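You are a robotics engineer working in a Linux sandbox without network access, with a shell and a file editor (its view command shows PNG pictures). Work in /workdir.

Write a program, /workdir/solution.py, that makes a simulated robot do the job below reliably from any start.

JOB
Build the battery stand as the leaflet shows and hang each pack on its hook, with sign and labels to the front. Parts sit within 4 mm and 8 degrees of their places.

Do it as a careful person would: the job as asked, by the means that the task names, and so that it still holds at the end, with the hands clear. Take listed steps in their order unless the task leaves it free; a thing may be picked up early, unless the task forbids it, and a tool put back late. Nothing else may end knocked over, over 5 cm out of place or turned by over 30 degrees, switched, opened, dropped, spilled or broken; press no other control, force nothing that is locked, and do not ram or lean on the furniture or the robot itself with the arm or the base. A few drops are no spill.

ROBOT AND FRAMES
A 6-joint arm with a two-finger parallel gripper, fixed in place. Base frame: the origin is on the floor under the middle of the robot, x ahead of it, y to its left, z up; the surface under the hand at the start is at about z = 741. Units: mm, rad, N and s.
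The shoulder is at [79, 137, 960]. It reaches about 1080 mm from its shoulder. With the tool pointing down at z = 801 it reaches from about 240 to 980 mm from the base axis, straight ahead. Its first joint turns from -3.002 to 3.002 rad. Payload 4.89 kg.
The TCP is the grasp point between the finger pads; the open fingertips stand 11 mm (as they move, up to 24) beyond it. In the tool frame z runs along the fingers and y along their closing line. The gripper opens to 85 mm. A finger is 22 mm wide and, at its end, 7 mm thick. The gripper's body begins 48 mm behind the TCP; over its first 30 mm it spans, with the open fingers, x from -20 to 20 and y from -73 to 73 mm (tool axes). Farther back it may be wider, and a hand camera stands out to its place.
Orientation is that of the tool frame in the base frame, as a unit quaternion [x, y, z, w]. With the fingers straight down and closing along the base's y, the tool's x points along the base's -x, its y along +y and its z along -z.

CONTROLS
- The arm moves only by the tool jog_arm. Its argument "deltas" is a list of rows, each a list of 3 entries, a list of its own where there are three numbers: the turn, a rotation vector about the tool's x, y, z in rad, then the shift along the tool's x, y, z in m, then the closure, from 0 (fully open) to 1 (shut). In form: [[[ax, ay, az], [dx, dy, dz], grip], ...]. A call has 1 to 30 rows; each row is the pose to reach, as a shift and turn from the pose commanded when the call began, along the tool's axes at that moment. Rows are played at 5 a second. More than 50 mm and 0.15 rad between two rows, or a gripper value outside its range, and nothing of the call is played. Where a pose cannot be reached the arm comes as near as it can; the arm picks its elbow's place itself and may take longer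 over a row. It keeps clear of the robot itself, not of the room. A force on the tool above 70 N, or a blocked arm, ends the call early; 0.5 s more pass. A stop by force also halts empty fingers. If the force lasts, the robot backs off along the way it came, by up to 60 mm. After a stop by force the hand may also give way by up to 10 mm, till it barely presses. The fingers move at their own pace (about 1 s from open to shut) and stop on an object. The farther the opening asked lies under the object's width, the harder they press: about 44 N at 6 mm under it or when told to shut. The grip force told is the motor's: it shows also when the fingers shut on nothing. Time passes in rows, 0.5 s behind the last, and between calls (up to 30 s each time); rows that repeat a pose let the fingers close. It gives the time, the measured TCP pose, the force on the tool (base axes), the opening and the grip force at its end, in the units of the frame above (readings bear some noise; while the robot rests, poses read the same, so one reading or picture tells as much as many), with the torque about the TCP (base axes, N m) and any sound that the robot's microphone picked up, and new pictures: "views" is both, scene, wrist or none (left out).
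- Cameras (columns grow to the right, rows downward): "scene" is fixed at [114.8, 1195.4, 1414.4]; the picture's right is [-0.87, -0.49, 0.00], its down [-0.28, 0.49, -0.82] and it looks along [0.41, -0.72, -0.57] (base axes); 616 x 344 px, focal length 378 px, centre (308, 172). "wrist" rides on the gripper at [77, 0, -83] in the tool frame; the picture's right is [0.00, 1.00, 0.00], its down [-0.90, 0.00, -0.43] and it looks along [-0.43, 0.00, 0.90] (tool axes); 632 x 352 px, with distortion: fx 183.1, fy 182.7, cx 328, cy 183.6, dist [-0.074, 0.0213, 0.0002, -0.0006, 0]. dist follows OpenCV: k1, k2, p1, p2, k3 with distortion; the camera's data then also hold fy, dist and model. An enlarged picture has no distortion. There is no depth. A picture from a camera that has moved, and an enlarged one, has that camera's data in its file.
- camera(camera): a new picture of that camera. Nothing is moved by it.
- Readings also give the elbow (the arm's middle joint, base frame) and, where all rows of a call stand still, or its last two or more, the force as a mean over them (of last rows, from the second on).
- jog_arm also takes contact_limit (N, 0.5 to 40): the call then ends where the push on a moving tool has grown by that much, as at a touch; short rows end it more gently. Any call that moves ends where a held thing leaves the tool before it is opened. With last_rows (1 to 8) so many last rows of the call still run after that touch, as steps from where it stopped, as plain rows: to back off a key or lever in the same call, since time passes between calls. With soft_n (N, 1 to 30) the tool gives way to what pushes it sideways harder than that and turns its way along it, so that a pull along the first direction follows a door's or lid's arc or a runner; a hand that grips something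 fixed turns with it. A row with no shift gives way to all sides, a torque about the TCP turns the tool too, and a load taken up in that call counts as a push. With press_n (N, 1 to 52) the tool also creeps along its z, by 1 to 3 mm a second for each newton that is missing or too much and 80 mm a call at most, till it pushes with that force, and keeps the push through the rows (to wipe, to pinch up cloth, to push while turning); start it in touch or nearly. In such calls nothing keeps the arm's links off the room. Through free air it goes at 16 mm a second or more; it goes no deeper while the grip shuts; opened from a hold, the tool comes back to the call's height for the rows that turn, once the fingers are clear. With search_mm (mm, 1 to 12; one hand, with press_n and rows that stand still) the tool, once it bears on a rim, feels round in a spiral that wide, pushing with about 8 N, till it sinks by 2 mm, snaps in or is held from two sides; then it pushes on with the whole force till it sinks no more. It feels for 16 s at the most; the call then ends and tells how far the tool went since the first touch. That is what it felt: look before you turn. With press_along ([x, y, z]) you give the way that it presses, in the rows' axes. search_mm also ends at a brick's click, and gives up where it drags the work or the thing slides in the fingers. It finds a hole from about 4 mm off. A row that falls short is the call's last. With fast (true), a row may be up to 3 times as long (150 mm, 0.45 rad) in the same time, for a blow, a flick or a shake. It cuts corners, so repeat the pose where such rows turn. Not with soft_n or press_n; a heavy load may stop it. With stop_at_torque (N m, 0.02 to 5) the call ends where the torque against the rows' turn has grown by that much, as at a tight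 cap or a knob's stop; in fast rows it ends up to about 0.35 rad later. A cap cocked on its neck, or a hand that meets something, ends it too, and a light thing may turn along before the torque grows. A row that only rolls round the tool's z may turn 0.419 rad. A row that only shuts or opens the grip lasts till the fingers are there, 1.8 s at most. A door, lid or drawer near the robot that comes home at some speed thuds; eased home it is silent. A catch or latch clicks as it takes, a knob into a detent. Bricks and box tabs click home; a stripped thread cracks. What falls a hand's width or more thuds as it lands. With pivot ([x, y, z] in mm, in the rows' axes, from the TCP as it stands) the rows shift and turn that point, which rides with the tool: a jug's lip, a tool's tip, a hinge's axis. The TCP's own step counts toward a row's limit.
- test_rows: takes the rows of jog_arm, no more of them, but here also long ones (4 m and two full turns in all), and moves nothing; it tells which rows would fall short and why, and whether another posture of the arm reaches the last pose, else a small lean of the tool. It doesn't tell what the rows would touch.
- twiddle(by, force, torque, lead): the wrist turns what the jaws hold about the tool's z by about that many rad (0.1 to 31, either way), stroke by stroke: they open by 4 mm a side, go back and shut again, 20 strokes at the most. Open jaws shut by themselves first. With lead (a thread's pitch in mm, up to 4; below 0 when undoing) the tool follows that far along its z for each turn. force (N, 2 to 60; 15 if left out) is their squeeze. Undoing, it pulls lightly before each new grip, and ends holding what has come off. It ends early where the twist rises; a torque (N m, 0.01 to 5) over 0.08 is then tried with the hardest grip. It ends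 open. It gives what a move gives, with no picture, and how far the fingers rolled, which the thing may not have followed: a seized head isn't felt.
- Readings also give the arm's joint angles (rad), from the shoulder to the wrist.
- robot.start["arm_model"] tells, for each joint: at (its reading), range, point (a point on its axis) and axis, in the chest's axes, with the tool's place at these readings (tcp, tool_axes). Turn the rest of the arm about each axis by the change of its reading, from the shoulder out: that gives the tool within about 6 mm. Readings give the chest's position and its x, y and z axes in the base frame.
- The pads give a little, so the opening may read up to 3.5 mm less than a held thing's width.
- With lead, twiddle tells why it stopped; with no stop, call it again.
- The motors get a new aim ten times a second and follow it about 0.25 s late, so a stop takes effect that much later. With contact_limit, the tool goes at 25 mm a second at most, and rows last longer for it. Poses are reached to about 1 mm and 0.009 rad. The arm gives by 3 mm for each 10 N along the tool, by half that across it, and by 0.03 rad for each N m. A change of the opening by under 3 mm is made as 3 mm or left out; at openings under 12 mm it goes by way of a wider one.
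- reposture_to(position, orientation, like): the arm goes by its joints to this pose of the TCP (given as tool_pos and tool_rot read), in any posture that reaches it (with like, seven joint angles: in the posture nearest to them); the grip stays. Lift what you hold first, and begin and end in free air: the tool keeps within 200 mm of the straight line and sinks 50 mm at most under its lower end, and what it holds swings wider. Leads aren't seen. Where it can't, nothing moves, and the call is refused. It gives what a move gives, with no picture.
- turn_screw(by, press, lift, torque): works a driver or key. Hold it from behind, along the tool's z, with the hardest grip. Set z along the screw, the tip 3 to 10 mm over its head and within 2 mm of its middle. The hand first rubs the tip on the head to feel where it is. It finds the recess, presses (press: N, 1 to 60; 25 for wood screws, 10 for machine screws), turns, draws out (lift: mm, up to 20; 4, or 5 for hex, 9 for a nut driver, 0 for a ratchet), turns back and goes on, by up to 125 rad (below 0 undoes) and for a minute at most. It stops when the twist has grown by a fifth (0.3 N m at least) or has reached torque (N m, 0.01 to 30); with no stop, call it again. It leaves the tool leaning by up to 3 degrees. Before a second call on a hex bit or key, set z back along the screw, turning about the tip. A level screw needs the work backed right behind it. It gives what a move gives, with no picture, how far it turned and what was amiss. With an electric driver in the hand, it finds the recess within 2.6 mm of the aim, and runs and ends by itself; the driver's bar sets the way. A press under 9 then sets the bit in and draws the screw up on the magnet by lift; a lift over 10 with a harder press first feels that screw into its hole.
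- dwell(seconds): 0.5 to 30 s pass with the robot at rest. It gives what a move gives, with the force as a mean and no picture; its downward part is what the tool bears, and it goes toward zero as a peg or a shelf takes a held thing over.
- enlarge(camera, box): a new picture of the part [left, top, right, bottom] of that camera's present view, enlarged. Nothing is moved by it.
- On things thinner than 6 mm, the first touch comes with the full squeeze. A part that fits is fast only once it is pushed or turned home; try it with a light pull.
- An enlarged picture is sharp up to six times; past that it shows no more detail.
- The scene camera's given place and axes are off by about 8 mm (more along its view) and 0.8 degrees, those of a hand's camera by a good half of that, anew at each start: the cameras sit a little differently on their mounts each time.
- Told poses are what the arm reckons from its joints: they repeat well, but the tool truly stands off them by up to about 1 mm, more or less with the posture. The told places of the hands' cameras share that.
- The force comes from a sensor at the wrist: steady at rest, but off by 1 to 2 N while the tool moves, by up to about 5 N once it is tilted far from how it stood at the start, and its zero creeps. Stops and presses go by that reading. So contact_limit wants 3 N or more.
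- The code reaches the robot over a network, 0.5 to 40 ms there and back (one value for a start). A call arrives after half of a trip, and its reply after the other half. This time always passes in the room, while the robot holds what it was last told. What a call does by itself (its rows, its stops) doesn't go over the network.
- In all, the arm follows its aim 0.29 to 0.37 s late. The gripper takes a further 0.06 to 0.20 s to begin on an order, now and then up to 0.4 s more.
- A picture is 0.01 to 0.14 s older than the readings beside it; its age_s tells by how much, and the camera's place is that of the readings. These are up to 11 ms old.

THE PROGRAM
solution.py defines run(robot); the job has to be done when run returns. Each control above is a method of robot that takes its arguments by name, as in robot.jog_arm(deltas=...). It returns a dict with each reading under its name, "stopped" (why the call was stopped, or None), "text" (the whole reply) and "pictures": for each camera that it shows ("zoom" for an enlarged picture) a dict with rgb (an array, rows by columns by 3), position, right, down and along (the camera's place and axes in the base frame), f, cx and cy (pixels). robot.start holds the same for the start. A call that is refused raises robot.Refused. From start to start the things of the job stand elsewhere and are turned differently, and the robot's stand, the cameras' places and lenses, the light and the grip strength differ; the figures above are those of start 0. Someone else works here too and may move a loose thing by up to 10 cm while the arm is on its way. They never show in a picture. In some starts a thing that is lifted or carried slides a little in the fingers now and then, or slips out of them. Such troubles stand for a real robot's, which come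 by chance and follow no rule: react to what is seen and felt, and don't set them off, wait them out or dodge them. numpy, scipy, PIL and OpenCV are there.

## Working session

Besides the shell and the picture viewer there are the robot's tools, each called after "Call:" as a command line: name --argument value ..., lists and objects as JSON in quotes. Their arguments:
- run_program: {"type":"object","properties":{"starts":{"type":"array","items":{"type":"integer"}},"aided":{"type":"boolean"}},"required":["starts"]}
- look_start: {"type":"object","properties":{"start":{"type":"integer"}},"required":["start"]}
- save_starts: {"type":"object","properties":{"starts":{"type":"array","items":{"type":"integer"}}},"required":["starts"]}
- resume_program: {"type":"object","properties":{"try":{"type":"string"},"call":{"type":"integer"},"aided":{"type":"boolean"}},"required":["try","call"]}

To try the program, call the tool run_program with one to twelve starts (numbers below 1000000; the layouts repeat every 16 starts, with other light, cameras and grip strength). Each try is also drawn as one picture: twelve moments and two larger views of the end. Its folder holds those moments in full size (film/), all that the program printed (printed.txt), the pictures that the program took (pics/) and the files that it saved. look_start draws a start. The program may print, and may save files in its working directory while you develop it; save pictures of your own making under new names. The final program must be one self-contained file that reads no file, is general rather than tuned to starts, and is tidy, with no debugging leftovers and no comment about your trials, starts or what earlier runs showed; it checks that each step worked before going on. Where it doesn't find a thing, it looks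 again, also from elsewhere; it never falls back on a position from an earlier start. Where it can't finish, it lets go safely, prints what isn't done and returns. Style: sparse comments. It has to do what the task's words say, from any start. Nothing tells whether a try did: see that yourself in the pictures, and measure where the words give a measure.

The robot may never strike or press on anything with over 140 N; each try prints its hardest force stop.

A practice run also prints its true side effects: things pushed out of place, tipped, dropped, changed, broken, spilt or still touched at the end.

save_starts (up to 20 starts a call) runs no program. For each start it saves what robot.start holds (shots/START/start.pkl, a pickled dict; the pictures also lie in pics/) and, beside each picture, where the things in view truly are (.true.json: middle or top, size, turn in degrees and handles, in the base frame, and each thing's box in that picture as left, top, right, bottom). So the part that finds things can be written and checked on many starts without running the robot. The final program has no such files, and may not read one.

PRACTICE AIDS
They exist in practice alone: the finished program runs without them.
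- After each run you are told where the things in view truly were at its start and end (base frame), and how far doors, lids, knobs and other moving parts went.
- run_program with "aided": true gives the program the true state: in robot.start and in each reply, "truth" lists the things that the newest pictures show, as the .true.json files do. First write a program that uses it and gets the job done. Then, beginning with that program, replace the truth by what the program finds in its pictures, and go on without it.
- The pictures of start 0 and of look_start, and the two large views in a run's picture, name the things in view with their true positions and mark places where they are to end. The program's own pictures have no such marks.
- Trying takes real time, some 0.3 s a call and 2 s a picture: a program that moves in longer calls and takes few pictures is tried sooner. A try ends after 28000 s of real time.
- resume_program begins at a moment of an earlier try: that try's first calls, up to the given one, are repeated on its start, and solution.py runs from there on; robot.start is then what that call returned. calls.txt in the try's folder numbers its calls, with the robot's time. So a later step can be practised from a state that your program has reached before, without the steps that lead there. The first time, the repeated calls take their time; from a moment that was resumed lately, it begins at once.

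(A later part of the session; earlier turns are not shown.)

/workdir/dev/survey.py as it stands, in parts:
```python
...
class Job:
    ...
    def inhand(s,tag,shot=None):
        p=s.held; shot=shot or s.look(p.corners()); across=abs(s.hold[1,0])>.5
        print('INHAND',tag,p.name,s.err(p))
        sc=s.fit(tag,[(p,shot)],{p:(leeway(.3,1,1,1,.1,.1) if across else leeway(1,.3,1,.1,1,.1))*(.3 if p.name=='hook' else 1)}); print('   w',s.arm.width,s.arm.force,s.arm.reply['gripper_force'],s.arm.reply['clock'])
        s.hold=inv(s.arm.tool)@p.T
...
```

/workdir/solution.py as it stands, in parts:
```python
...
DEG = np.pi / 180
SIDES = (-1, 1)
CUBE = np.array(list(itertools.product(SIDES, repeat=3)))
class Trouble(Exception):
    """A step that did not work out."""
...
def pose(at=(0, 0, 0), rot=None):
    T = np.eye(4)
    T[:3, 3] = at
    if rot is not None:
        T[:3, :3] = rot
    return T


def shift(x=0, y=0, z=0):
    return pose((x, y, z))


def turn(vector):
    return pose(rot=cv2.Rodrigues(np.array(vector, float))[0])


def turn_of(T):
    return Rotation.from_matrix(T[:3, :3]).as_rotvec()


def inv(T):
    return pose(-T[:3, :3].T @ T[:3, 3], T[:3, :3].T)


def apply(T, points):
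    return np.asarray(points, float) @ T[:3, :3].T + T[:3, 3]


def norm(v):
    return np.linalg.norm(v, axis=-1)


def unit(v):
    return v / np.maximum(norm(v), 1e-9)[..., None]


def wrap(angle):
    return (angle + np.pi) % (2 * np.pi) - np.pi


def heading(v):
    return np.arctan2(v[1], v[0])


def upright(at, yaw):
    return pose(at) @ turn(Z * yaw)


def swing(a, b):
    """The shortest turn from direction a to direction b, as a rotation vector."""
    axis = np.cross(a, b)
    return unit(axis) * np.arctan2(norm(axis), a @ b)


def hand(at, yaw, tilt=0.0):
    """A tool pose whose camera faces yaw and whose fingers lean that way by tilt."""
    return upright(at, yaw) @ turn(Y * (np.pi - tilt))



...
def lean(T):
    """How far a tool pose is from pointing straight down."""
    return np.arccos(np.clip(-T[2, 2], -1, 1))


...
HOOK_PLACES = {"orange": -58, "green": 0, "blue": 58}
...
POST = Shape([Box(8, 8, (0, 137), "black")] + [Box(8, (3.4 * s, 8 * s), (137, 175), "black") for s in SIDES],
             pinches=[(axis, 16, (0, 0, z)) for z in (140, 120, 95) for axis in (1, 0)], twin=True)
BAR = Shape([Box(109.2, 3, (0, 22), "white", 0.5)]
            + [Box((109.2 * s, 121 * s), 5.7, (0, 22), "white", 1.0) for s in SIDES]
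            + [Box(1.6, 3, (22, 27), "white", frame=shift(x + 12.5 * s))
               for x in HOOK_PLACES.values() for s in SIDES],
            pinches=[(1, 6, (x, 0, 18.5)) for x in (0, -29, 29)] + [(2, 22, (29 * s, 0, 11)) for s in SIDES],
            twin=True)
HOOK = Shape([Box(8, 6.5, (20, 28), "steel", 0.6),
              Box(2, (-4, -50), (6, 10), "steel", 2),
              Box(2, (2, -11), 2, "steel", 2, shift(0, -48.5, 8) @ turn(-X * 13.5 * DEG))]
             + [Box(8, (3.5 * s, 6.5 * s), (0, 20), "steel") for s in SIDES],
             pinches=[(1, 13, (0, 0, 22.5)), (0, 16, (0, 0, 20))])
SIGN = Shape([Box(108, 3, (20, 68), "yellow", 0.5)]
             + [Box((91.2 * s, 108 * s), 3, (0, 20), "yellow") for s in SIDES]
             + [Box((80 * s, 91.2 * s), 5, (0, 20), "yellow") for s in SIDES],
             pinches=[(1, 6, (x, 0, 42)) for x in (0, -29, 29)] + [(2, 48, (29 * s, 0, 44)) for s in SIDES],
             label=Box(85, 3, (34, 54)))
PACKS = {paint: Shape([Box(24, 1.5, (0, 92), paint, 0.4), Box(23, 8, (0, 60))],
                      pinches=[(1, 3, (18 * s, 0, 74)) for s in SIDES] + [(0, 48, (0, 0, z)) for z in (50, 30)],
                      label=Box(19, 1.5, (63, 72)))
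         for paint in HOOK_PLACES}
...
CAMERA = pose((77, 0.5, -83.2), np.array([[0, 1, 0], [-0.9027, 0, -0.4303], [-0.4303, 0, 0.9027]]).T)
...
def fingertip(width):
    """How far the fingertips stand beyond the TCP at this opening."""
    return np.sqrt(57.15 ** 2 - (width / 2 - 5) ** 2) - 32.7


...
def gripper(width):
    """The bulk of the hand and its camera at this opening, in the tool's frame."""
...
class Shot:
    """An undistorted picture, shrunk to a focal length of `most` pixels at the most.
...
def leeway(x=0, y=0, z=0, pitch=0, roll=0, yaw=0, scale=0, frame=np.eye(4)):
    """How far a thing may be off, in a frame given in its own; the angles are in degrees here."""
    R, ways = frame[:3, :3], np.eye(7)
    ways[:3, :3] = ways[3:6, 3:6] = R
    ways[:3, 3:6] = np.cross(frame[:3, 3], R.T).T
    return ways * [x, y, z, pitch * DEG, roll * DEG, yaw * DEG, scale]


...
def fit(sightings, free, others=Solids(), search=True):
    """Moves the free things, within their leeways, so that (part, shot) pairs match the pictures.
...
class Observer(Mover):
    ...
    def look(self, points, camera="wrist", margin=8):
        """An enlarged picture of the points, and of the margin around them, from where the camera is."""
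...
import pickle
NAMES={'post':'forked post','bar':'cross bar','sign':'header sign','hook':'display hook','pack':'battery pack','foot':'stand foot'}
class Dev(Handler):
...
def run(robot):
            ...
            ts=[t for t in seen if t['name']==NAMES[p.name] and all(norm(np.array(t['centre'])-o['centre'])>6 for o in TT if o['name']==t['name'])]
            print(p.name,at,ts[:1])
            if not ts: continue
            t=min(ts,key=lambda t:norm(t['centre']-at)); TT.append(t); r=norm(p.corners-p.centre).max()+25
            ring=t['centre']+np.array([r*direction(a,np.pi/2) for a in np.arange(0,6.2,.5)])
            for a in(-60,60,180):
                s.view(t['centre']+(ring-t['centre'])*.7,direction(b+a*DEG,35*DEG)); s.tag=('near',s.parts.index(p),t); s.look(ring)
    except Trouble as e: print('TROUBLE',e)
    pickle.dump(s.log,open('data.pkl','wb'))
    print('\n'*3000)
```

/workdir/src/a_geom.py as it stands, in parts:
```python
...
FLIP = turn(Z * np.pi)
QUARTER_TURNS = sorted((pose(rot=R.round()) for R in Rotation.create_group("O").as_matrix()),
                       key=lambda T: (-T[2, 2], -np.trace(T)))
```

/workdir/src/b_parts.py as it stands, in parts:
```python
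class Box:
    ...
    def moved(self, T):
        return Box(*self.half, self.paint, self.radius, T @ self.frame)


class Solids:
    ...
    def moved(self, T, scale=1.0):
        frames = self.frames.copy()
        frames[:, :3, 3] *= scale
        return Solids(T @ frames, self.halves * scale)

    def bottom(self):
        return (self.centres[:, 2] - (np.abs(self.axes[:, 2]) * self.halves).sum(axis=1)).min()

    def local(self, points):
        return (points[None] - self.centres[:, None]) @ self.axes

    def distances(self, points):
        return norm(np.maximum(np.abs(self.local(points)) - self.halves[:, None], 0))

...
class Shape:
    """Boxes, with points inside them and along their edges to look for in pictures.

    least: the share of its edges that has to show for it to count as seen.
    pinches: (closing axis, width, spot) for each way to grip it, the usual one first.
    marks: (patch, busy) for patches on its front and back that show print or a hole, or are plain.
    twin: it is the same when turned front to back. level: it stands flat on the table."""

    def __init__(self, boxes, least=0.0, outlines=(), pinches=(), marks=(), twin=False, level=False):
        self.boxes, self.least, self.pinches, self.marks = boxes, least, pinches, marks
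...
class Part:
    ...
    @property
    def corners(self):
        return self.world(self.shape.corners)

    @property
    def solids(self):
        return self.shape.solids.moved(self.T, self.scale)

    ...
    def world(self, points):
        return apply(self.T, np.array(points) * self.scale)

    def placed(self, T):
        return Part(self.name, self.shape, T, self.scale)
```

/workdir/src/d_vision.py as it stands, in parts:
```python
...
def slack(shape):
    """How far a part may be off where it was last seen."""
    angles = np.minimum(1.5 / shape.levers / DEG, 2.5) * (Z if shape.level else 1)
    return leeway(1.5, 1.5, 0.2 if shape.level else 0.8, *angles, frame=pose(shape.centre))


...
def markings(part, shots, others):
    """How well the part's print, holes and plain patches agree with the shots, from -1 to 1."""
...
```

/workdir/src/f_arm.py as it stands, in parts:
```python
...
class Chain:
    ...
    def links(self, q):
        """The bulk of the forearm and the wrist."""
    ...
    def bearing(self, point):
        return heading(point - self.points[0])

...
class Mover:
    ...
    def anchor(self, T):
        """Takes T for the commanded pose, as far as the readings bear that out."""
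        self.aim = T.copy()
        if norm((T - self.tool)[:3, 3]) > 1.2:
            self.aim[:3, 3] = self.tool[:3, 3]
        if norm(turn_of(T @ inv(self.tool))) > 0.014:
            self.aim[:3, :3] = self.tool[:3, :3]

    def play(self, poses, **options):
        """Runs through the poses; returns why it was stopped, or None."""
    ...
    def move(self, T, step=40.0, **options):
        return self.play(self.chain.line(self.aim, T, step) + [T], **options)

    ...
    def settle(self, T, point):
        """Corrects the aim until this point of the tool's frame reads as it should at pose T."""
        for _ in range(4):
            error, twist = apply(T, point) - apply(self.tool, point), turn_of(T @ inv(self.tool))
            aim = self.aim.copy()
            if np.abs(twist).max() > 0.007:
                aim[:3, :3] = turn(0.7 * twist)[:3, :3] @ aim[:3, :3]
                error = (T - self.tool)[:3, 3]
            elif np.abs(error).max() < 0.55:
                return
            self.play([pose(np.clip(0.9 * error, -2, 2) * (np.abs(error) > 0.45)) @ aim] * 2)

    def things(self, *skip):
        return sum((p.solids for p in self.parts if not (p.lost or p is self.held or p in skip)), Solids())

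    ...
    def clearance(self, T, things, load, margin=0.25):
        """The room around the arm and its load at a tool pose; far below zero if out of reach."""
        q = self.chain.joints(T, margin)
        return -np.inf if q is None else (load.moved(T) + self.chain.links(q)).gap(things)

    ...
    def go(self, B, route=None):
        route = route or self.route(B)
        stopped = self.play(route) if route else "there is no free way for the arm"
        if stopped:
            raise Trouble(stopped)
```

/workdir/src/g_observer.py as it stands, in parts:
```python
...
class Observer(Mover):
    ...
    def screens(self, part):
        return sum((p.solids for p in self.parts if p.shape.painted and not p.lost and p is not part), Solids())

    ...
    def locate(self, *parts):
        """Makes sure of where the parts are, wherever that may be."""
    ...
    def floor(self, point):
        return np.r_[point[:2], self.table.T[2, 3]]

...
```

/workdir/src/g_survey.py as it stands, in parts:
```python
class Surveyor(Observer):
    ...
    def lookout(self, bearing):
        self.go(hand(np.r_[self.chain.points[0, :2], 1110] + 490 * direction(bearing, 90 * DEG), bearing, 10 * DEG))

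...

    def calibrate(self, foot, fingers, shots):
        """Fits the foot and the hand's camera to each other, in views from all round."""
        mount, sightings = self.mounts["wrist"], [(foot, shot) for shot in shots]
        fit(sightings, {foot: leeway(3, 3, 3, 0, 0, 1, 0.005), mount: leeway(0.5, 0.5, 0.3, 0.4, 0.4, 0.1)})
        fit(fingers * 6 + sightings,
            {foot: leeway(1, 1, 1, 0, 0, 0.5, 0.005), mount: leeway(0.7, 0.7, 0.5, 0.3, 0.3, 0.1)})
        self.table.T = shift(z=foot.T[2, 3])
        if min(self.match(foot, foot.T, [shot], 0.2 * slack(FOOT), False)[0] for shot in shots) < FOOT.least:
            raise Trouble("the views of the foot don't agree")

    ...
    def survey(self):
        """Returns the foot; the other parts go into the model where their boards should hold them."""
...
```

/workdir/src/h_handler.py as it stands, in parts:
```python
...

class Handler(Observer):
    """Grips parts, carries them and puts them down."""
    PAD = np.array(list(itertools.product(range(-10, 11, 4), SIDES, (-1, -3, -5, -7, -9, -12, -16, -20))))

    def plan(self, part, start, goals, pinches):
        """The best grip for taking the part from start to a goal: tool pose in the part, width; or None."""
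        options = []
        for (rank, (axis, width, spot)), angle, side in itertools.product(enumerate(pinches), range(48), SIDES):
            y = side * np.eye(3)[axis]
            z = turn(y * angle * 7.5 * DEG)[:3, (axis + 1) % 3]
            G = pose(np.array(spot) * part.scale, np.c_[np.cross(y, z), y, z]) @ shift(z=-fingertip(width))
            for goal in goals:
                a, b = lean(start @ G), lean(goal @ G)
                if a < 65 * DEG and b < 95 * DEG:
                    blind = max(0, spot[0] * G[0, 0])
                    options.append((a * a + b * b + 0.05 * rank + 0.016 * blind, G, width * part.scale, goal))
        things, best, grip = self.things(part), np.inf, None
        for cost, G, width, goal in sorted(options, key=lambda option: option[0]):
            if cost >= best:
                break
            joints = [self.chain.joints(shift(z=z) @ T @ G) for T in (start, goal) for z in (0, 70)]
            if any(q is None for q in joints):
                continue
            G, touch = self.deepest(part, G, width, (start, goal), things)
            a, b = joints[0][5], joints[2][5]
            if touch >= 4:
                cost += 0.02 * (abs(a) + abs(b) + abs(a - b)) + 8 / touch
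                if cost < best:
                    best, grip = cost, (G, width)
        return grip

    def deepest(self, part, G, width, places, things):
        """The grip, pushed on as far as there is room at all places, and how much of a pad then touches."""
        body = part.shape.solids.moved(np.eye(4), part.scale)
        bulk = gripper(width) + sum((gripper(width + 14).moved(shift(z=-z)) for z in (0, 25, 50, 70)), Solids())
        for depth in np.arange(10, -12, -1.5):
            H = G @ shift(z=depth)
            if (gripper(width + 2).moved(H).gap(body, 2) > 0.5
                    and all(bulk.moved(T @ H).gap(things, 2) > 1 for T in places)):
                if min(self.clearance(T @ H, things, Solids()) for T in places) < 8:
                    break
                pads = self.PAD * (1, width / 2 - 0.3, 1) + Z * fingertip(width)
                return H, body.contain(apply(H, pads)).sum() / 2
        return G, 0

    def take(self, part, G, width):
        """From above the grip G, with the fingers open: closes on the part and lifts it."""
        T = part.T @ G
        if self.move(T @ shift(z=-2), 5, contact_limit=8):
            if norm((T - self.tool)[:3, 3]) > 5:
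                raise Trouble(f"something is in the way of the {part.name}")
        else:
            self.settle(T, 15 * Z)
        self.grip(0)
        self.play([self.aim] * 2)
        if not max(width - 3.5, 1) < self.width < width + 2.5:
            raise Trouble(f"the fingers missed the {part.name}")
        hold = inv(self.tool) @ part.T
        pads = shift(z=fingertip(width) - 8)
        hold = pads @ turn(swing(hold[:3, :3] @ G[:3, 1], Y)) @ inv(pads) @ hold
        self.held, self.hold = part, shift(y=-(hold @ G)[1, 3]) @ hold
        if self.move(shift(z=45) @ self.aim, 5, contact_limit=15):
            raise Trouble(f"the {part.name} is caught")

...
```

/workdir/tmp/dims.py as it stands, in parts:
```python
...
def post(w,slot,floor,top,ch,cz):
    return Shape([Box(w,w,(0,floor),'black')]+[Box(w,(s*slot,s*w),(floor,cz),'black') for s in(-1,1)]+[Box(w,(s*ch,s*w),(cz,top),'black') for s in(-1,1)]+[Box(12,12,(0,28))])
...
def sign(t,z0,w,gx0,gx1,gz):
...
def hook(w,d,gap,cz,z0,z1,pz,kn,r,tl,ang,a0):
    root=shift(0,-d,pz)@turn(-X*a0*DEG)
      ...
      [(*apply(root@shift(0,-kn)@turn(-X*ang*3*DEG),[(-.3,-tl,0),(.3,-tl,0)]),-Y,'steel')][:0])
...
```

```bash
cd /workdir && cat > dev/ed.py <<'E'
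def sub(f,a,b,n=1):
    f='/workdir/src/'+f if '/' not in f else f
    s=open(f).read(); assert s.count(a)>=1,(f,a); assert n==0 or s.count(a)==1,('many',f,a); open(f,'w').write(s.replace(a,b))
def between(f,a,b,new):
    f='/workdir/src/'+f if '/' not in f else f
    s=open(f).read(); i=s.index(a); j=s.index(b,i+1) if b else len(s); open(f,'w').write(s[:i]+new+s[j:])
E
python3 - <<'E'
exec(open('/workdir/dev/ed.py').read())
between('b_parts.py','    def bottom(self)','    def local','''    def corners(self):
        return np.vstack([apply(frame, CUBE * half) for frame, half in zip(self.frames, self.halves)])

''')
sub('f_arm.py','''                return
            self.play([pose(np.clip(0.9 * error, -2, 2) * (np.abs(error) > 0.45)) @ aim] * 2)
''','''                break
            self.play([pose(np.clip(0.9 * error, -2, 2) * (np.abs(error) > 0.45)) @ aim] * 2)
        self.anchor(T)
''')
between('h_handler.py','    def plan(','    def deepest','''    def plan(self, part, start, goal, pinches):
        """The best grip for taking the part from start to goal, or None.

        A grip is the part's pose (for a twin, maybe turned round), the tool's pose in it, and the width."""
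        options, starts = [], [start, start @ FLIP] if part.shape.twin else [start]
        for (rank, (axis, width, spot)), angle, side in itertools.product(enumerate(pinches), range(48), SIDES):
            y = side * np.eye(3)[axis]
            z = turn(y * angle * 7.5 * DEG)[:3, (axis + 1) % 3]
            G = pose(np.array(spot) * part.scale, np.c_[np.cross(y, z), y, z]) @ shift(z=-fingertip(width))
            for T in starts:
                a, b = lean(T @ G), lean(goal @ G)
                if a < 65 * DEG and b < 95 * DEG:
                    blind = max(0, spot[0] * G[0, 0])
                    options.append((a * a + b * b + 0.05 * rank + 0.016 * blind, T, G, width * part.scale))
        things, best, grip = self.things(part), np.inf, None
        for cost, T, G, width in sorted(options, key=lambda option: option[0]):
            if cost >= best:
                break
            joints = [self.chain.joints(shift(z=z) @ place @ G) for place in (T, goal) for z in (0, 70)]
            if any(q is None for q in joints):
                continue
            G, touch = self.deepest(part, G, width, (T, goal), things)
            a, b = joints[0][5], joints[2][5]
            if touch >= 4:
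                cost += 0.02 * (abs(a) + abs(b) + abs(a - b)) + 8 / touch
                if cost < best:
                    best, grip = cost, (T, G, width)
        return grip

''')
between('h_handler.py','    def take(',None,'''    def take(self, part, T, G, width):
        """Closes the fingers on the part with this grip, and lifts it."""
        part.T = T
        self.grip(width + 14)
        self.go(T @ G @ shift(z=-70))
        if not self.confirm(part):
            self.grip(85)
            self.locate(part)
            if norm(part.corners - part.placed(T).corners).max() > 5:
                raise Trouble(f"the {part.name} has moved")
            self.grip(width + 14)
            self.go(part.T @ G @ shift(z=-70))
        T = part.T @ G
        self.move(T @ shift(z=-55))
        if not self.move(T @ shift(z=-2), 5, contact_limit=8):
            self.settle(T, 15 * Z)
        elif norm((T - self.tool)[:3, 3]) > 5:
            raise Trouble(f"something is in the way of the {part.name}")
        self.grip(0)
        self.play([self.aim] * 2)
        if not max(width - 3.5, 1) < self.width < width + 2.5:
            part.lost = True
            raise Trouble(f"the fingers missed the {part.name}")
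        hold = inv(self.tool) @ part.T
        pads = shift(z=fingertip(width) - 8)
        hold = pads @ turn(swing(hold[:3, :3] @ G[:3, 1], Y)) @ inv(pads) @ hold
        self.held, self.hold, part.base = part, shift(y=-(hold @ G)[1, 3]) @ hold, None
        if self.move(shift(z=50) @ self.aim, 5, contact_limit=15):
            self.release()
            raise Trouble(f"the {part.name} is caught")

    def regauge(self):
        """Sees how the held part sits in the fingers now."""
        part = self.held
        shots = [self.look(part.corners, camera, 20) for camera in self.mounts]
        pads = inv(self.hold) @ shift(z=fingertip(self.width) - 10)
        sinking = unit(np.cross(self.tool[:3, 1], np.cross(self.tool[:3, 1], Z)))
        near, far = leeway(0.7, 0.2, 0.7, 0.1, 0.7, 0.1, frame=pads), leeway(2, 0.2, 3, 0.1, 7, 0.1, frame=pads)
        score, T = self.match(part, part.T, shots, near)
        for slide, room in itertools.product(range(0, 31, 5), (near, far)):
            other = self.match(part, pose(slide * sinking) @ part.T, shots, room)
            if other[0] - 0.03 > score:
                score, T = other[0] - 0.03, other[1]
        part.T = self.match(part, T, shots[:1], 0.3 * near)[1]
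        self.hold = inv(self.tool) @ part.T

    def lower(self, height):
        """Lowers the held part until it bears on something; returns how far above the height that is."""
        for limit in (5, 9):
            way = max(self.held.T[2, 3] - height, 0)
            steps = np.r_[np.arange(1.5, min(way, 8), 1.5), np.arange(9, way - 1, 3), way + np.arange(7)]
            stopped = self.play([shift(z=-z) @ self.aim for z in steps], contact_limit=limit)
            left = self.held.T[2, 3] - height
            if not stopped or left < 2.5 or way - left < 9:
                break
        return left

    def release(self):
        """Lets go, backs off and opens the hand."""
        self.held = None
        if self.closure == 1:
            self.grip(self.width + 12)
        self.play([self.aim @ shift(z=-z) for z in (0, 5, 15, 30, 50, 70, 70)])
        self.grip(85)

    def rests(self, part, facing):
        """Poses in which the part can lie on a free spot of the table, the most upright first."""
        anchors = [p.world((0, y, 0)) for p in self.parts if p.shape.level for y in (-50, 150)]
        spots = np.array([self.floor(a + share * (b - a))
                          for a, b in itertools.combinations(anchors, 2) for share in (0.3, 0.5, 0.7)])
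        room = np.minimum(self.things(part, self.table).distances(spots).min(axis=0), 130)
        spots = spots[np.argsort(0.1 * norm(spots[:, :2]) - room)[:3]]
        for Q, spot in itertools.product(QUARTER_TURNS, spots):
            corners = part.placed(Q).solids.corners()
            low = corners[:, 2].min()
            if 12 * np.ptp(corners[corners[:, 2] < low + 0.5, :2], axis=0).min() > np.ptp(corners[:, 2]):
                yield upright(spot - low * Z, heading(facing[:3, 0])) @ Q

    def put_down(self, rest):
        self.go(shift(z=35) @ rest @ inv(self.hold))
        self.regauge()
        self.move(shift(z=15) @ rest @ inv(self.hold), 5, contact_limit=5)
        self.lower(rest[2, 3])
        self.release()

    def put_aside(self):
        """Puts the held part down on the table, in any way that the grip allows."""
        things = self.things()
        for rest in self.rests(self.held, self.held.T):
            if self.clearance(rest @ inv(self.hold), things, gripper(self.width + 12)) > 0:
                return self.put_down(rest)
        raise Trouble(f"there is nowhere to put the {self.held.name}")

    def restage(self, part, goal, pinches):
        """Lays a part that can't be taken straight to its goal so that it lies better."""
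        options = []
        for rest in self.rests(part, goal):
            grip = self.plan(part, part.T, rest, part.shape.pinches)
            if grip and self.plan(part, rest, goal, pinches):
                options.insert(0, (grip, rest))
                break
            if grip:
                options.append((grip, rest))
        if not options:
            raise Trouble(f"the fingers can't get at the {part.name}")
        grip, rest = options[0]
        self.take(part, *grip)
        self.put_down(rest)
''')
E
cat > src/i_builder.py <<'E'


# ---------------------------------------------------------------- building

class Step:
    """A part, the parts that carry it, and its place on them as a function of their present poses.

    depth: how far it is lowered into them; a pack, which is threaded on, has none."""

    def __init__(self, part, supports, place, depth=0):
        self.part, self.supports, self.place, self.depth = part, supports, place, depth * part.scale
        self.pinches = part.shape.pinches if depth else part.shape.pinches[:2]
        self.checked, self.tries = False, 0

    def sits(self, mm, degrees):
        part, goal = self.part, self.place()
        turns = [norm(turn_of(inv(T) @ part.T)) for T in ([goal, goal @ FLIP] if part.shape.twin else [goal])]
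        return not part.lost and norm(part.centre - part.placed(goal).centre) < mm and min(turns) < degrees * DEG


def leaflet(foot, parts):
    """The steps in the leaflet's order: posts, cross bar, hooks, packs, sign."""
    posts, (bar,), hooks, (sign,) = ([p for p in parts if p.shape is shape] for shape in (POST, BAR, HOOK, SIGN))
    packs = [next(p for p in parts if p.shape is shape) for shape in PACKS.values()]

    def facing(at, line):
        return upright(at, heading(line * np.sign(line @ foot.T[:3, 0])))

    def in_forks(z):
        a, b = (post.world((0, 0, 170)) for post in posts)
        return facing((a + b) / 2, b - a) @ shift(z=(z - 170) * foot.scale)

    def on_bar(x):
        return facing(bar.world((0, 0, 22)), bar.T[:3, 0]) @ pose(np.array([x, 0, -20]) * foot.scale)

    def on_peg(hook, spot=PEG[-1] - 3 * Z):
        return facing(hook.world(spot), hook.T[:3, 0]) @ pose(-HOLE * foot.scale)

    sockets = sorted((-100, 100), key=lambda x: -norm(foot.world((x, 30, 0)) - sign.centre))
    place = functools.partial
    return ([Step(post, [foot], place(foot.at, x, 30, 12), 38) for post, x in zip(posts, sockets)]
            + [Step(bar, posts, place(in_forks, 137), 38)]
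            + [Step(hook, [bar], place(on_bar, x), 20) for hook, x in zip(hooks, HOOK_PLACES.values())]
            + [Step(pack, [hook], place(on_peg, hook)) for pack, hook in zip(packs, hooks)]
            + [Step(sign, posts, place(in_forks, 159), 16)])


class Builder(Handler):
    """Works through the leaflet, checking each step and doing it again where need be."""
    TRIES = 8
    OFFSETS = [(0, 0), (0, 1), (0, -1), (1, 0), (-1, 0), (1, 1.5), (-1, -1.5), (-1, 1.5), (1, -1.5)]

    def __init__(self, robot):
        super().__init__(robot)
        self.foot, self.steps = None, []

    def pending(self):
        return [step for step in self.steps if not (step.checked and step.sits(12, 20))]

    def approach(self, step):
        """Brings the held part near its place, and makes sure of how both stand."""
        stops = [shift(z=step.depth + 30)] if step.depth else [shift(0, -55, 120), shift(0, -55, 7)]
        for stop in stops:
            self.go(step.place() @ stop @ inv(self.hold))
            eye = (self.tool @ CAMERA)[:3, 3]
            if not self.confirm(min(step.supports, key=lambda part: norm(part.centre - eye))):
                self.locate(*step.supports)
                if self.pending()[0] is not step:
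                    raise Trouble("the stand has come apart")
                self.go(step.place() @ stop @ inv(self.hold))
        self.regauge()

    def insert(self, step, x, y):
        """Lowers the held part into its supports; returns whether it went home."""
        goal = step.place() @ shift(1.2 * x, 1.2 * y)
        T = shift(z=step.depth + 3) @ goal @ inv(self.hold)
        self.move(shift(z=12) @ T, 10)
        if not self.move(T, 3, contact_limit=5):
            self.settle(T, self.hold[:3, 3])
            left = self.lower(goal[2, 3])
            if left < 3:
                return True
            if left < step.depth - 6:
                self.regauge()
                if step.sits(5 if step.tries < 2 else step.depth, 4):
                    return True
        self.move(shift(z=T[2, 3] + 25 - self.aim[2, 3]) @ self.aim, 5)
        return False

    def hang(self, step, x, z):
        """Threads the held pack onto its peg; returns whether the peg then bears it."""
        poses = [step.place(spot) @ shift(3 * x, 0, 3 * z) @ inv(self.hold) for spot in PEG]
        hole, along = apply(self.hold, HOLE * self.held.scale), step.place()[:3, 1]
        way_back = [self.aim]
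        self.move(poses[0], 5)
        free = self.weigh()
        for T in poses:
            if self.move(T, 3, contact_limit=4) or abs((self.weigh() - free) @ along) > 1.5:
                break
            self.settle(T, hole)
            way_back.insert(0, T)
        else:
            for _ in range(8):
                self.play([shift(z=-1) @ self.aim])
                if (self.weigh() - free)[2] > 0.5:
                    return True
        for T in way_back:
            self.move(T, 3)
        return False

    def check(self, step):
        self.locate(*step.supports, step.part)
        step.checked = step.sits(4, 8)
        if step.checked:
            step.part.base = step.supports[0] if len(step.supports) == 1 else self.foot

    def perform(self, step):
        part = step.part
        if self.held and (self.held is not part or step.tries % 3 == 0):
            self.put_aside()
        self.locate(*step.supports)
        if self.pending()[0] is not step:
            raise Trouble("the stand has come apart")
        if not self.held:
            self.locate(part)
            if step.sits(4, 8):
                return self.check(step)
            grip = self.plan(part, part.T, step.place(), step.pinches)
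            if not grip:
                return self.restage(part, step.place(), step.pinches)
            self.take(part, *grip)
        self.approach(step)
        for offset in self.OFFSETS[:1 + 4 * step.tries]:
            if self.clearance(step.place() @ inv(self.hold), self.things(), gripper(self.width), 0.1) < -1:
                self.put_aside()
                raise Trouble(f"the {part.name} has turned in the fingers")
            if (self.insert if step.depth else self.hang)(step, *offset):
                self.release()
                part.T, part.base = step.place(), self.foot
                return self.check(step)
            self.regauge()
        raise Trouble(f"the {part.name} won't go into its place")

    def inspect(self):
        """Looks at every part of the finished stand."""
        self.locate(self.foot, *(step.part for step in self.steps))

    def build(self):
        for attempt in range(3):
            try:
                self.foot = self.survey()
                break
            except Trouble as trouble:
                if attempt == 2:
                    raise
                print(f"Looking again: {trouble}.")
        self.steps = leaflet(self.foot, self.parts)
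        while self.pending():
            step = self.pending()[0]
            step.tries += 1
            if step.tries > self.TRIES:
                raise Trouble(f"the {step.part.name} could not be fitted")
            try:
                self.perform(step)
                if not self.pending():
                    self.inspect()
            except Trouble as trouble:
                print(f"Trying again: {trouble}.")
                if self.closure and not self.held:
                    self.release()

    def stand_clear(self):
        try:
            if self.held:
                self.put_aside()
            self.lookout(self.chain.bearing(self.tool[:3, 3]))
        except Trouble:
            self.release()


def run(robot):
    builder = Builder(robot)
    try:
        builder.build()
        print("The stand is built and the packs hang on their hooks.")
    except (Trouble, robot.Refused) as trouble:
        undone = ", ".join(step.part.name for step in builder.pending()) or "everything"
        print(f"Stopped: {trouble}. Not done: {undone}.")
    builder.stand_clear()
E
sed -i 's/^class Handler(Observer)/class Handler(Surveyor)/' src/h_handler.py
cat > dev/log.py <<'E'


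import pickle, time, traceback
np.set_printoptions(precision=1,suppress=True,linewidth=200)
NAMES={'post':'forked post','cross bar':'cross bar','sign':'header sign','hook':'display hook','foot':'stand foot',**{c+' pack':'battery pack' for c in PACKS}}
def show(T): return f'{T[:3,3]}{turn_of(T)/DEG}'
def snap(p):
    n=p.name if p.name!='board' else ('fb' if p.shape.size[0]>260 else 'hb')
    return (n,p.T.copy(),p.scale,p.lost)
Plain=Builder
class Builder(Plain):
    def __init__(s,robot):
        super().__init__(robot); s.log=[]; s.events=[]; s.truth=robot.start.get('truth',[]); s.calls=0; s.last={}
        global ME; ME=s
    def say(s,*a): print(f'[{s.calls}]',*a)
    def read(s,reply):
        super().read(reply); s.calls=getattr(s,'calls',0)+1; s.last=reply
        if reply['stopped'] and 'as much as was asked' not in reply['stopped']: s.say('STOPPED',reply['stopped'],s.force)
        for k in reply:
            if 'sound' in k or 'heard' in k: s.say('SOUND',k,reply[k])
    def zoom(s,camera,box,most=np.inf):
        o=s.robot.enlarge(camera=camera,box=[float(v) for v in box]); pic=o['pictures']['zoom']; s.calls+=1
        cover=gripper(s.width).moved(s.tool)+s.chain.links(s.angles)
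        x=Shot(pic,s.mounts[camera],cover,most); x.n=len(s.log); x.truth=s.truth=o.get('truth',[])
        s.log.append(dict(camera=camera,pic={k:v for k,v in pic.items() if k!='rgb'},most=most,cover=(cover.frames,cover.halves),truth=s.truth,tool=s.tool.copy(),width=s.width,call=s.calls))
        return x
    def err(s,p,shots=None):
        truth=[t for r in s.log[-(shots or 2):] for t in r['truth']]
        ts=[t for t in truth if t['name']==NAMES.get(p.name) or p.name=='board' and 'board' in t['name']]
        if not ts: return ''
        t=min(ts,key=lambda t:norm(p.centre-t['centre'])); e=(p.centre-t['centre'])@p.T[:3,:3]
        return f'ERR {e} yaw {wrap(2*(heading(p.T[:3,0])-t["yaw"]*DEG))/DEG/2:.1f} tilt {np.arccos(min(1,p.T[2,2]))/DEG:.1f}/{t["tilt"]}'+(' BIG' if norm(e)>2.5 else '')
    def event(s,kind,**kw):
        e=dict(kind=kind,first=len(s.log),parts=[snap(p) for p in s.parts],mounts={k:m.T.copy() for k,m in s.mounts.items()},held=s.parts.index(s.held) if s.held else None,call=s.calls,**kw)
        s.events.append(e); s.scores=[]; return e
    def match(s,part,T,shots,room,search=True,**kw):
        r=super().match(part,T,shots,room,search,**kw); getattr(s,'scores',[]).append((part,r[0])); return r
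    def measure(s,*parts):
        e=s.event('measure',index=[s.parts.index(p) for p in parts]); T0=[p.T for p in parts]
        r=super().measure(*parts); e['shots']=[[x.n for x in p.shots] for p in parts]; e['after']=[p.T for p in parts]
        for p,T in zip(parts,T0):
            s.say('measure',p.name,'%.2f'%max(v for q,v in s.scores if q is p),'MISSING' if p in r else show(inv(T)@p.T),s.err(p,2*len(parts)),'mark %.2f'%markings(p,p.shots,s.screens(p)) if p.shape.marks else '')
        return r
    def confirm(s,p):
        e=s.event('confirm',index=s.parts.index(p),shots=[x.n for x in p.shots]); T=p.T; r=super().confirm(p); e['after']=p.T
        s.say('confirm',p.name,'%.2f'%s.scores[0][1],show(inv(T)@p.T) if r else 'FAILED',s.err(p)); return r
    def regauge(s):
        p=s.held; e=s.event('regauge',index=s.parts.index(p)); T=p.T; t=time.process_time(); super().regauge(); e['after']=p.T
        s.say('regauge',p.name,'%.2f/%.2f/%.2f'%(s.scores[0][1],max(v for _,v in s.scores[:-1]),s.scores[-1][1]),show(inv(T)@p.T),s.err(p),'w',s.width,s.last['gripper_force'],'%.1fs'%(time.process_time()-t))
    def find(s,p):
        s.event('find',index=s.parts.index(p)); s.say('FIND',p.name,p.centre); super().find(p)
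    def examine(s,p,lead):
        s.event('examine',index=s.parts.index(p),lead=lead.T); r=super().examine(p,lead)
        s.say('EXAMINE',p.name,lead.centre,r,'%.2f'%max(v for _,v in s.scores),s.err(p if r else lead,3)); return r
    def spot(s,part,*a):
        s.event('spot'); r=super().spot(part,*a); s.say('spot',part.name,r and (r.centre,round(r.scale,3),s.err(r,9),'%.2f'%s.match(r,r.T,a[1],slack(r.shape),False)[0])); return r
    def sight_fingers(s):
        s.event('fingers'); r=super().sight_fingers(); m=s.mounts['wrist']; s.say('fingers',show(m.T),'%.2f'%fit(r,{m:leeway(.01)},search=False)); return r
    def calibrate(s,foot,fingers,shots):
        s.event('calibrate',shots=[x.n for x in shots])
        try: super().calibrate(foot,fingers,shots)
        finally: s.say('calibrate',show(s.mounts['wrist'].T),'%.4f'%foot.scale,[t['size'][0]/244 for t in s.truth if t['name']=='stand foot'][:1],s.err(foot),[round(float(v),2) for _,v in s.scores])
    def sight_scene(s,parts):
        s.event('scene'); super().sight_scene(parts); s.say('scene',show(s.mounts['scene'].T))
    def take(s,part,T,G,width):
        s.say('take',part.name,show(G),'lean %.0f'%(lean(T@G)/DEG)); super().take(part,T,G,width); s.say('  took',s.width,s.last['gripper_force'],s.force)
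    def lower(s,h):
        r=super().lower(h); s.say('  lower left %.1f'%r,s.force,s.last['moment'],'JAM' if r>3 else ''); return r
    def weigh(s):
        r=super().weigh(); s.weighs.append(r); return r
    weighs=[]
    def hang(s,step,x,z):
        s.weighs=[]; r=super().hang(step,x,z); s.say('  hang',x,z,r or 'MISSED',*[(w-s.weighs[0])@step.place()[:3,:3] for w in s.weighs[1:]]); return r
    def restage(s,p,*a): s.say('RESTAGE',p.name); super().restage(p,*a)
    def put_aside(s): s.say('ASIDE'); super().put_aside()
    def check(s,step):
        super().check(step); s.say('check',step.part.name,step.checked or 'OFF',(step.part.centre-step.part.placed(step.place()).centre)@s.foot.T[:3,:3])
    def perform(s,step):
        s.say('=====',step.part.name,step.tries,'t',s.last['clock']); super().perform(step)
    def inspect(s):
        s.say('===== inspect'); super().inspect()
plain_run=run
def run(robot):
    try: plain_run(robot)
    except Exception: print('CRASH',traceback.format_exc())
    pickle.dump((ME.log,ME.events),open('data.pkl','wb'))
    print('\n'*3000)
E
cat src/*.py dev/log.py > solution.py && python3 -c "import solution" && python3 -m pyflakes solution.py 2>&1 | head
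```

```text
python3.13: No module named pyflakes
```

Call:
run_program --starts '[1,2]' --aided true

```text
start 1: the program ran to its end; ended at 707 s after 496 calls; force stops 0; side effects: none; picture: runs/013_start1/film.png
truly, at the start (base frame, mm): stand foot middle [496.0, 434.0, 760.0], turned -50.0 degrees; forked post middle [671.0, 748.0, 828.0], turned -101.0 degrees; forked post middle [652.0, 652.0, 828.0], turned -101.0 degrees; cross bar middle [545.0, 723.0, 756.0], turned -101.0 degrees; header sign middle [604.0, 711.0, 776.0], turned -101.0 degrees; display hook middle [540.0, 246.0, 770.0], turned -94.0 degrees; battery pack middle [629.0, 165.0, 788.0], turned -94.0 degrees; display hook middle [535.0, 170.0, 770.0], turned -94.0 degrees; battery pack middle [624.0, 89.0, 788.0], turned -94.0 degrees; display hook middle [530.0, 94.0, 770.0], turned -94.0 degrees; battery pack middle [633.0, 240.0, 788.0], turned -94.0 degrees; hook and battery board middle [575.0, 168.0, 756.0], turned -94.0 degrees
truly, at the end (base frame, mm): stand foot middle [496.0, 434.0, 760.0], turned -50.0 degrees; forked post middle [580.0, 377.0, 832.0], turned -50.0 degrees; forked post middle [456.0, 527.0, 832.0], turned -50.0 degrees; cross bar middle [518.0, 451.0, 894.0], turned -50.0 degrees; header sign middle [517.0, 450.0, 935.0], turned -50.0 degrees; display hook middle [462.0, 478.0, 894.0], turned -50.0 degrees; battery pack middle [458.0, 475.0, 851.0], turned -50.0 degrees; display hook middle [498.0, 434.0, 894.0], turned -50.0 degrees; battery pack middle [495.0, 430.0, 851.0], turned -51.0 degrees; display hook middle [533.0, 391.0, 894.0], turned -50.0 degrees; battery pack middle [530.0, 388.0, 851.0], turned -51.0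 degrees; hook and battery board middle [574.0, 168.0, 756.0], turned -93.0 degrees

start 2: the program ran to its end; ended at 2152 s after 826 calls; force stops 0; side effects: none; picture: runs/013_start2/film.png
truly, at the start (base frame, mm): stand foot middle [546.0, 248.0, 756.0], turned 132.0 degrees; forked post middle [690.0, 582.0, 826.0], turned -98.0 degrees; forked post middle [677.0, 484.0, 826.0], turned -98.0 degrees; cross bar middle [588.0, 397.0, 745.0], turned 175.0 degrees; header sign middle [625.0, 541.0, 773.0], turned -98.0 degrees; display hook middle [534.0, 35.0, 767.0], turned -88.0 degrees; battery pack middle [630.0, -39.0, 785.0], turned -88.0 degrees; display hook middle [536.0, -42.0, 767.0], turned -88.0 degrees; battery pack middle [632.0, -116.0, 785.0], turned -88.0 degrees; display hook middle [538.0, -118.0, 767.0], turned -88.0 degrees; battery pack middle [628.0, 38.0, 785.0], turned -88.0 degrees; hook and battery board middle [576.0, -41.0, 752.0], turned -88.0 degrees
truly, at the end (base frame, mm): stand foot middle [546.0, 248.0, 756.0], turned 132.0 degrees; forked post middle [590.0, 156.0, 830.0], turned 132.0 degrees; forked post middle [459.0, 302.0, 830.0], turned -48.0 degrees; cross bar middle [525.0, 228.0, 892.0], turned 132.0 degrees; header sign middle [625.0, 541.0, 773.0], turned -98.0 degrees; display hook middle [534.0, 35.0, 767.0], turned -88.0 degrees; battery pack middle [630.0, -39.0, 785.0], turned -88.0 degrees; display hook middle [536.0, -42.0, 767.0], turned -88.0 degrees; battery pack middle [632.0, -116.0, 785.0], turned -88.0 degrees; display hook middle [538.0, -118.0, 767.0], turned -88.0 degrees; battery pack middle [628.0, 38.0, 785.0], turned -88.0 degrees; hook and battery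 board middle [576.0, -41.0, 752.0], turned -88.0 degrees
```

```bash
cd /workdir; grep -v '^$' runs/013_start1/printed.txt | sed 's/  */ /g' | cut -c1-170 | awk 'NR<30 || /regauge|hang|lower|FAILED|MISSING|check|Trying/'
```

```text
[4] fingers [-2.1 2.2 -3.1][-0.4 -0.2 -0. ] 0.95
[6] spot foot (array([501.5, 437.5, 753.7]), np.float64(0.961), 'ERR [ 0.8 6.5 -6.3] yaw -0.3 tilt 0.0/0 BIG', '0.90')
[15] spot foot (array([499.7, 438.1, 755.5]), np.float64(0.982), 'ERR [-0.8 5.5 -4.5] yaw -0.4 tilt 0.0/0 BIG', '0.84')
[15] calibrate [-1.8 2.5 -3.1][-0.2 -0.3 0. ] 0.9793 [0.9754098360655737] ERR [-0. 3.6 -3.5] yaw -0.4 tilt 0.0/0 BIG [0.86, 0.85, 0.88]
[15] spot board (array([607.2, 714.6, 822.8]), np.float64(0.979), 'ERR [-542.5 -74.2 66.8] yaw -7.2 tilt 0.0/0 BIG', '0.63')
[15] spot board (array([577.7, 168.8, 780.2]), np.float64(0.981), 'ERR [-0.9 2.6 24.2] yaw 0.4 tilt 0.0/0 BIG', '0.63')
[21] calibrate [-1.9 3.2 -3. ][ 0.2 -0.3 -0. ] 0.9719 [0.9754098360655737] ERR [ 0.2 -0.9 -1.1] yaw -0.4 tilt 0.0/0 [0.86, 0.87, 0.87, 0.91, 0.88, 0.87]
[25] scene [ 6.4 10.4 -1.6][ 0.4 -0.5 0.5]
[25] ===== post 1 t 41.0
[29] measure foot 0.84 [-0.3 0.4 -0.1][ 0. 0. -0.] ERR [-0.1 -0.5 -1.2] yaw -0.4 tilt 0.0/0 
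[33] measure post 0.67 [-1.8 -0.2 0.6][-0.1 -0.1 0. ] ERR [-0. -0.9 -0.6] yaw -0.1 tilt 0.1/0 
[33] take post [ 5.5 0. 149.3][176.5 0. -35.1] lean 22
[36] confirm post 0.80 [-0. 0. -0.1][-0. 0. 0.2] ERR [-0. -0.8 -0.7] yaw 0.0 tilt 0.1/0
[43] took 15.7 61.7 [-0.7 0.9 -1.4]
Trying again: there is no free way for the arm.
[43] ===== post 2 t 77.8
[47] measure foot 0.82 [-0.1 0.1 -0.1][0. 0. 0.] ERR [-0.1 -0.4 -1.3] yaw -0.4 tilt 0.0/0 
[49] confirm foot 0.85 [-0.1 -0.4 0.1][ 0. 0. -0.2] ERR [-0.3 -0.9 -1.1] yaw -0.6 tilt 0.0/0
[51] regauge post 0.61/0.66/0.63 [-1.3 -0.9 2.5][-0.2 -1. -0. ] ERR [-2.8 -0.1 2.3] yaw -0.6 tilt 0.9/0 BIG w 15.7 62.0 0.6s
[57] lower left 10.5 [-0.5 1.5 -1. ] [-0.11, -0.04, 0.08] JAM
[59] regauge post 0.61/0.62/0.58 [ 0.8 0.2 -0.8][-0. 0.1 -0. ] ERR [-2.2 -0.4 0.9] yaw -0.5 tilt 0.5/1 w 15.7 61.8 0.6s
[68] measure foot 0.80 [ 0.4 -0. -0.1][0. 0. 0.2] ERR [ 0.1 -0.9 -1.2] yaw -0.4 tilt 0.0/0 
[68] measure post 0.68 [0.2 0.3 0.5][-0.2 0. -0.1] ERR [-0.9 -0.7 -0.3] yaw -0.7 tilt 0.2/0 
[68] check post True [-0. 0.2 0.5]
[68] ===== post 1 t 115.4
[72] measure foot 0.81 [-0.2 0.1 -0.1][ 0. 0. -0.] ERR [-0.1 -0.8 -1.3] yaw -0.4 tilt 0.0/0 
[76] measure post 0.71 [-1.5 -0.2 0.5][-0.1 -0.1 -0.1] ERR [-0.4 -0.7 -0.7] yaw -0.3 tilt 0.2/0 
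[76] take post [ 1.9 0. 150.3][179.6 0. -11.8] lean 7
[79] confirm post 0.73 [ 0. 0.1 -0. ][-0. 0. 0.6] ERR [-0.4 -0.5 -0.7] yaw 0.3 tilt 0.2/0
[89] regauge post 0.67/0.67/0.63 [-0.1 -0.1 -0.1][-0. -0.8 0. ] ERR [-1.3 -1.1 1.4] yaw -0.2 tilt 0.9/0 w 15.7 62.4 0.6s
[95] lower left 1.9 [-1.4 1.1 0.7] [-0.05, -0.1, 0.0] 
[104] check post True [ 0. -0.1 0.4]
[127] regauge cross bar 0.59/0.59/0.59 [-0.5 -0.4 -0.2][-0. 0.1 0.2] ERR [-0.7 -0.8 -1. ] yaw 0.6 tilt 0.1/0 w 6.1 60.6 1.0s
[130] lower left 0.0 [-0.4 0.4 0.1] [-0.06, -0.04, 0.02] 
[141] check cross bar True [ 0.3 0.1 -0. ]
[162] regauge hook 0.43/0.44/0.41 [-0.2 -0.2 0.1][-0. 0.5 -0. ] ERR [-0.5 -0.2 -1.1] yaw 0.3 tilt 0.4/1 w 13.3 61.4 0.6s
[167] lower left 0.0 [-0.8 0.7 1.1] [-0.08, -0.1, 0.01] 
[176] check hook True [-0.1 0.1 0.1]
[197] regauge hook 0.47/0.48/0.49 [-0.7 -0.5 -0.1][-0.1 0.3 -0.1] ERR [-0.5 -0.5 -1.3] yaw 0.0 tilt 0.5/1 w 13.3 61.4 0.5s
[204] lower left -0.1 [-0.8 1. 0.8] [-0.15, -0.09, 0.0] 
[213] check hook True [ 0.8 -0. 0.1]
[237] regauge hook 0.36/0.38/0.40 [ 0.4 -0.3 -0.7][ 0. -0.3 -0. ] ERR [ 0. -0.5 -1.2] yaw 0.3 tilt 0.1/1 w 13.3 61.3 0.6s
[244] lower left -0.9 [-0.5 0.3 1.1] [-0.06, -0.06, 0.02] 
[253] check hook True [-0.5 -0.1 0.1]
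[276] regauge orange pack 0.63/0.84/0.83 [ -1.9 -0.3 -12. ][-0.1 0.4 0. ] ERR [-0.1 -1. -0.9] yaw 0.5 tilt 0.4/0 w 2.9 56.7 0.3s
[304] hang 0 0 True [ 0. 0. -0.] [ 0.6 -0.8 -0.3] [ 0.4 -0.6 0.5] [ 0.2 0.1 -0.7] [ 0.1 -0.9 0.4] [ 0.2 -0.7 0. ] [ 0.2 -0.3 0.4] [ 0.3 -0.6 2.1]
[313] check orange pack True [0.6 0.7 0.9]
[336] regauge green pack 0.50/0.66/0.78 [ -0.9 -0.2 -11.4][-0. -0.1 0. ] ERR [-0.8 -0.7 -0.7] yaw 0.2 tilt 0.1/0 w 2.9 56.8 0.3s
[361] hang 0 0 True [ 0. -0. 0.] [ 0.9 -0.9 -0.6] [ 0.8 -1.3 -0.3] [ 0.8 -0.6 0. ] [ 1.3 -0.6 -0. ] [ 0.9 -0.1 -0.1] [ 1. -0. 0.7]
[370] check green pack True [0.2 0.1 1. ]
[394] regauge blue pack 0.73/0.74/0.88 [-0.9 -0.1 0. ][-0.1 0.3 0. ] ERR [-1. -0.4 -0.6] yaw 0.5 tilt 0.4/0 w 2.9 56.4 0.3s
[419] hang 0 0 True [-0. 0. -0.] [-0.5 -0.1 -0.3] [-0.2 1.1 -0. ] [ 0.1 0.8 -0.1] [ 0. 0.8 -0. ] [ 0.2 0.8 -0. ] [-0. 0.8 -0.2] [-0.4 0.7 0.1] [-0.3 0.5 1.8]
[428] check blue pack True [-0.1 1. 0.8]
[454] regauge sign 0.80/0.83/0.84 [-1.2 -0.4 3.9][-0.1 -1. 0.1] ERR [-1.4 -0.6 2.4] yaw 0.4 tilt 1.0/0 BIG w 6.1 59.7 0.7s
[458] lower left 3.8 [-0.3 1.2 2.2] [-0.29, -0.16, 0.01] JAM
[460] regauge sign 0.83/0.83/0.77 [ 0.1 -0. -0.4][ 0. 0.1 -0. ] ERR [-2. -0.5 1.8] yaw 0.5 tilt 0.9/1 BIG w 6.1 60.5 0.6s
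[471] check sign True [ 1. -0.9 -0.1]
The stand is built and the packs hang on their hooks.
```

```bash
cd /workdir && grep -v '^$' runs/013_start2/printed.txt | sed 's/  */ /g' | cut -c1-170 | awk 'NR<10 || /FAILED|MISSING|Trying|FIND|EXAM|=====|Stopped|RESTAGE/' | head -50
```

```text
[4] fingers [-1.8 -1.7 -3. ][0.3 0. 0.1] 0.96
[6] spot foot (array([545.9, 250.9, 751. ]), np.float64(0.991), 'ERR [ 2.2 -1.9 -5. ] yaw 0.0 tilt 0.0/0 BIG', '0.81')
[15] spot foot None
Looking again: the foot is not where it seemed to be.
[19] fingers [-1. -1.7 -3.1][ 0.2 -0.2 0.3] 0.69
[21] spot foot (array([547. , 247.1, 753.1]), np.float64(0.99), 'ERR [-1.3 -0.2 -2.9] yaw -0.1 tilt 0.0/0 BIG', '0.85')
[30] spot foot None
Looking again: the foot is not where it seemed to be.
[34] fingers [-1.4 -1.3 -3.2][ 0.3 -0.2 0.3] 0.71
[55] ===== post 1 t 69.4
[91] ===== post 1 t 129.5
[126] ===== cross bar 1 t 182.8
[136] measure cross bar 0.15 MISSING ERR [-145.3 -45.2 7.3] yaw 87.1 tilt 0.0/0 BIG 
[144] measure cross bar 0.17 MISSING ERR [-145.5 -44.8 7. ] yaw 87.0 tilt 0.0/0 BIG 
[144] FIND cross bar [564. 547.3 752. ]
[159] EXAMINE cross bar [585.9 397.2 755.8] False 0.41 ERR [ 1.2 1.1 10.9] yaw 0.6 tilt 7.4/0 BIG
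[172] EXAMINE cross bar [586.2 396.4 746.9] False 0.42 ERR [-1.8 -0.7 1.9] yaw 0.3 tilt 1.6/0 BIG
[186] EXAMINE cross bar [584.9 397. 755.5] False 0.41 ERR [ 2.3 1.8 10.6] yaw 0.8 tilt 9.8/0 BIG
[199] EXAMINE cross bar [600.3 -28. 839.6] False 0.27 ERR [ -89. -34.3 -425. ] yaw 68.1 tilt 112.8/0 BIG
[207] EXAMINE cross bar [577.3 -7.4 748.4] False 0.24 ERR [403.4 24.2 -19.3] yaw -83.9 tilt 165.1/0 BIG
Trying again: the cross bar is nowhere to be seen.
[207] ===== cross bar 2 t 396.5
[213] FIND cross bar [564. 547.3 752. ]
[226] EXAMINE cross bar [589. 397.8 762.7] False 0.40 ERR [-0.2 0.8 17.8] yaw -0.1 tilt 5.8/0 BIG
[241] EXAMINE cross bar [586.2 395.9 746.5] False 0.40 ERR [1.8 1.2 1.5] yaw 0.2 tilt 1.1/0 BIG
[255] EXAMINE cross bar [584.8 395.8 743.8] False 0.39 ERR [-3.1 -1.3 -1.3] yaw 0.3 tilt 6.1/0 BIG
[268] EXAMINE cross bar [602.5 -5.9 849.3] False 0.23 ERR [-26.5 8.5 415.5] yaw 60.3 tilt 72.2/0 BIG
[275] EXAMINE cross bar [576.6 -27.3 744.1] False 0.25 ERR [423.9 21.9 0.7] yaw -83.6 tilt 166.1/0 BIG
Trying again: the cross bar is nowhere to be seen.
[275] ===== cross bar 3 t 582.5
[281] FIND cross bar [564. 547.3 752. ]
[294] EXAMINE cross bar [595.3 397.3 764.2] False 0.36 ERR [ 6.7 -1. 19.5] yaw -0.1 tilt 6.0/0 BIG
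[309] EXAMINE cross bar [586.6 396.7 745.8] False 0.40 ERR [1.4 0.4 0.8] yaw 0.1 tilt 0.9/0
[323] EXAMINE cross bar [587.3 396.6 755.4] False 0.39 ERR [-1.6 -2. 10.1] yaw -0.5 tilt 9.9/0 BIG
[337] EXAMINE cross bar [577.4 -8.2 747.1] False 0.29 ERR [404.7 22.3 -5. ] yaw -83.6 tilt 165.8/0 BIG
[343] EXAMINE cross bar [578.4 -55.5 744.5] False 0.29 ERR [451.8 25.9 8.3] yaw -82.8 tilt 163.8/0 BIG
Trying again: the cross bar is nowhere to be seen.
[343] ===== cross bar 4 t 771.5
[349] FIND cross bar [564. 547.3 752. ]
[363] EXAMINE cross bar [587.5 397.7 760.5] False 0.36 ERR [-2. -0.9 15.4] yaw -0.3 tilt 7.7/0 BIG
[378] EXAMINE cross bar [586.7 396.5 745.2] False 0.40 ERR [1.3 0.6 0.2] yaw 0.2 tilt 1.1/0
[392] EXAMINE cross bar [587. 396.7 754.7] False 0.35 ERR [1.8 1.8 9.4] yaw -0.6 tilt 9.9/0 BIG
[406] EXAMINE cross bar [576.3 -10. 743.2] False 0.21 ERR [-406.5 -22.1 7.6] yaw -83.4 tilt 165.0/0 BIG
[412] EXAMINE cross bar [578.1 -47.6 748.8] False 0.33 ERR [443. 22.3 31.7] yaw -82.5 tilt 165.5/0 BIG
Trying again: the cross bar is nowhere to be seen.
[412] ===== cross bar 5 t 961.4
[418] FIND cross bar [564. 547.3 752. ]
[431] EXAMINE cross bar [586.4 393.8 745.5] False 0.40 ERR [ 1.3 -3.2 0.7] yaw -0.1 tilt 159.4/0 BIG
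[437] EXAMINE cross bar [561.7 552.1 821.6] False 0.30 ERR [ 42.8 33.8 166.3] yaw 69.7 tilt 46.5/0 BIG
[451] EXAMINE cross bar [586.2 396.3 745.9] True 0.44 ERR [-1.2 0.2 -0.2] yaw 0.2 tilt 0.7/0
```

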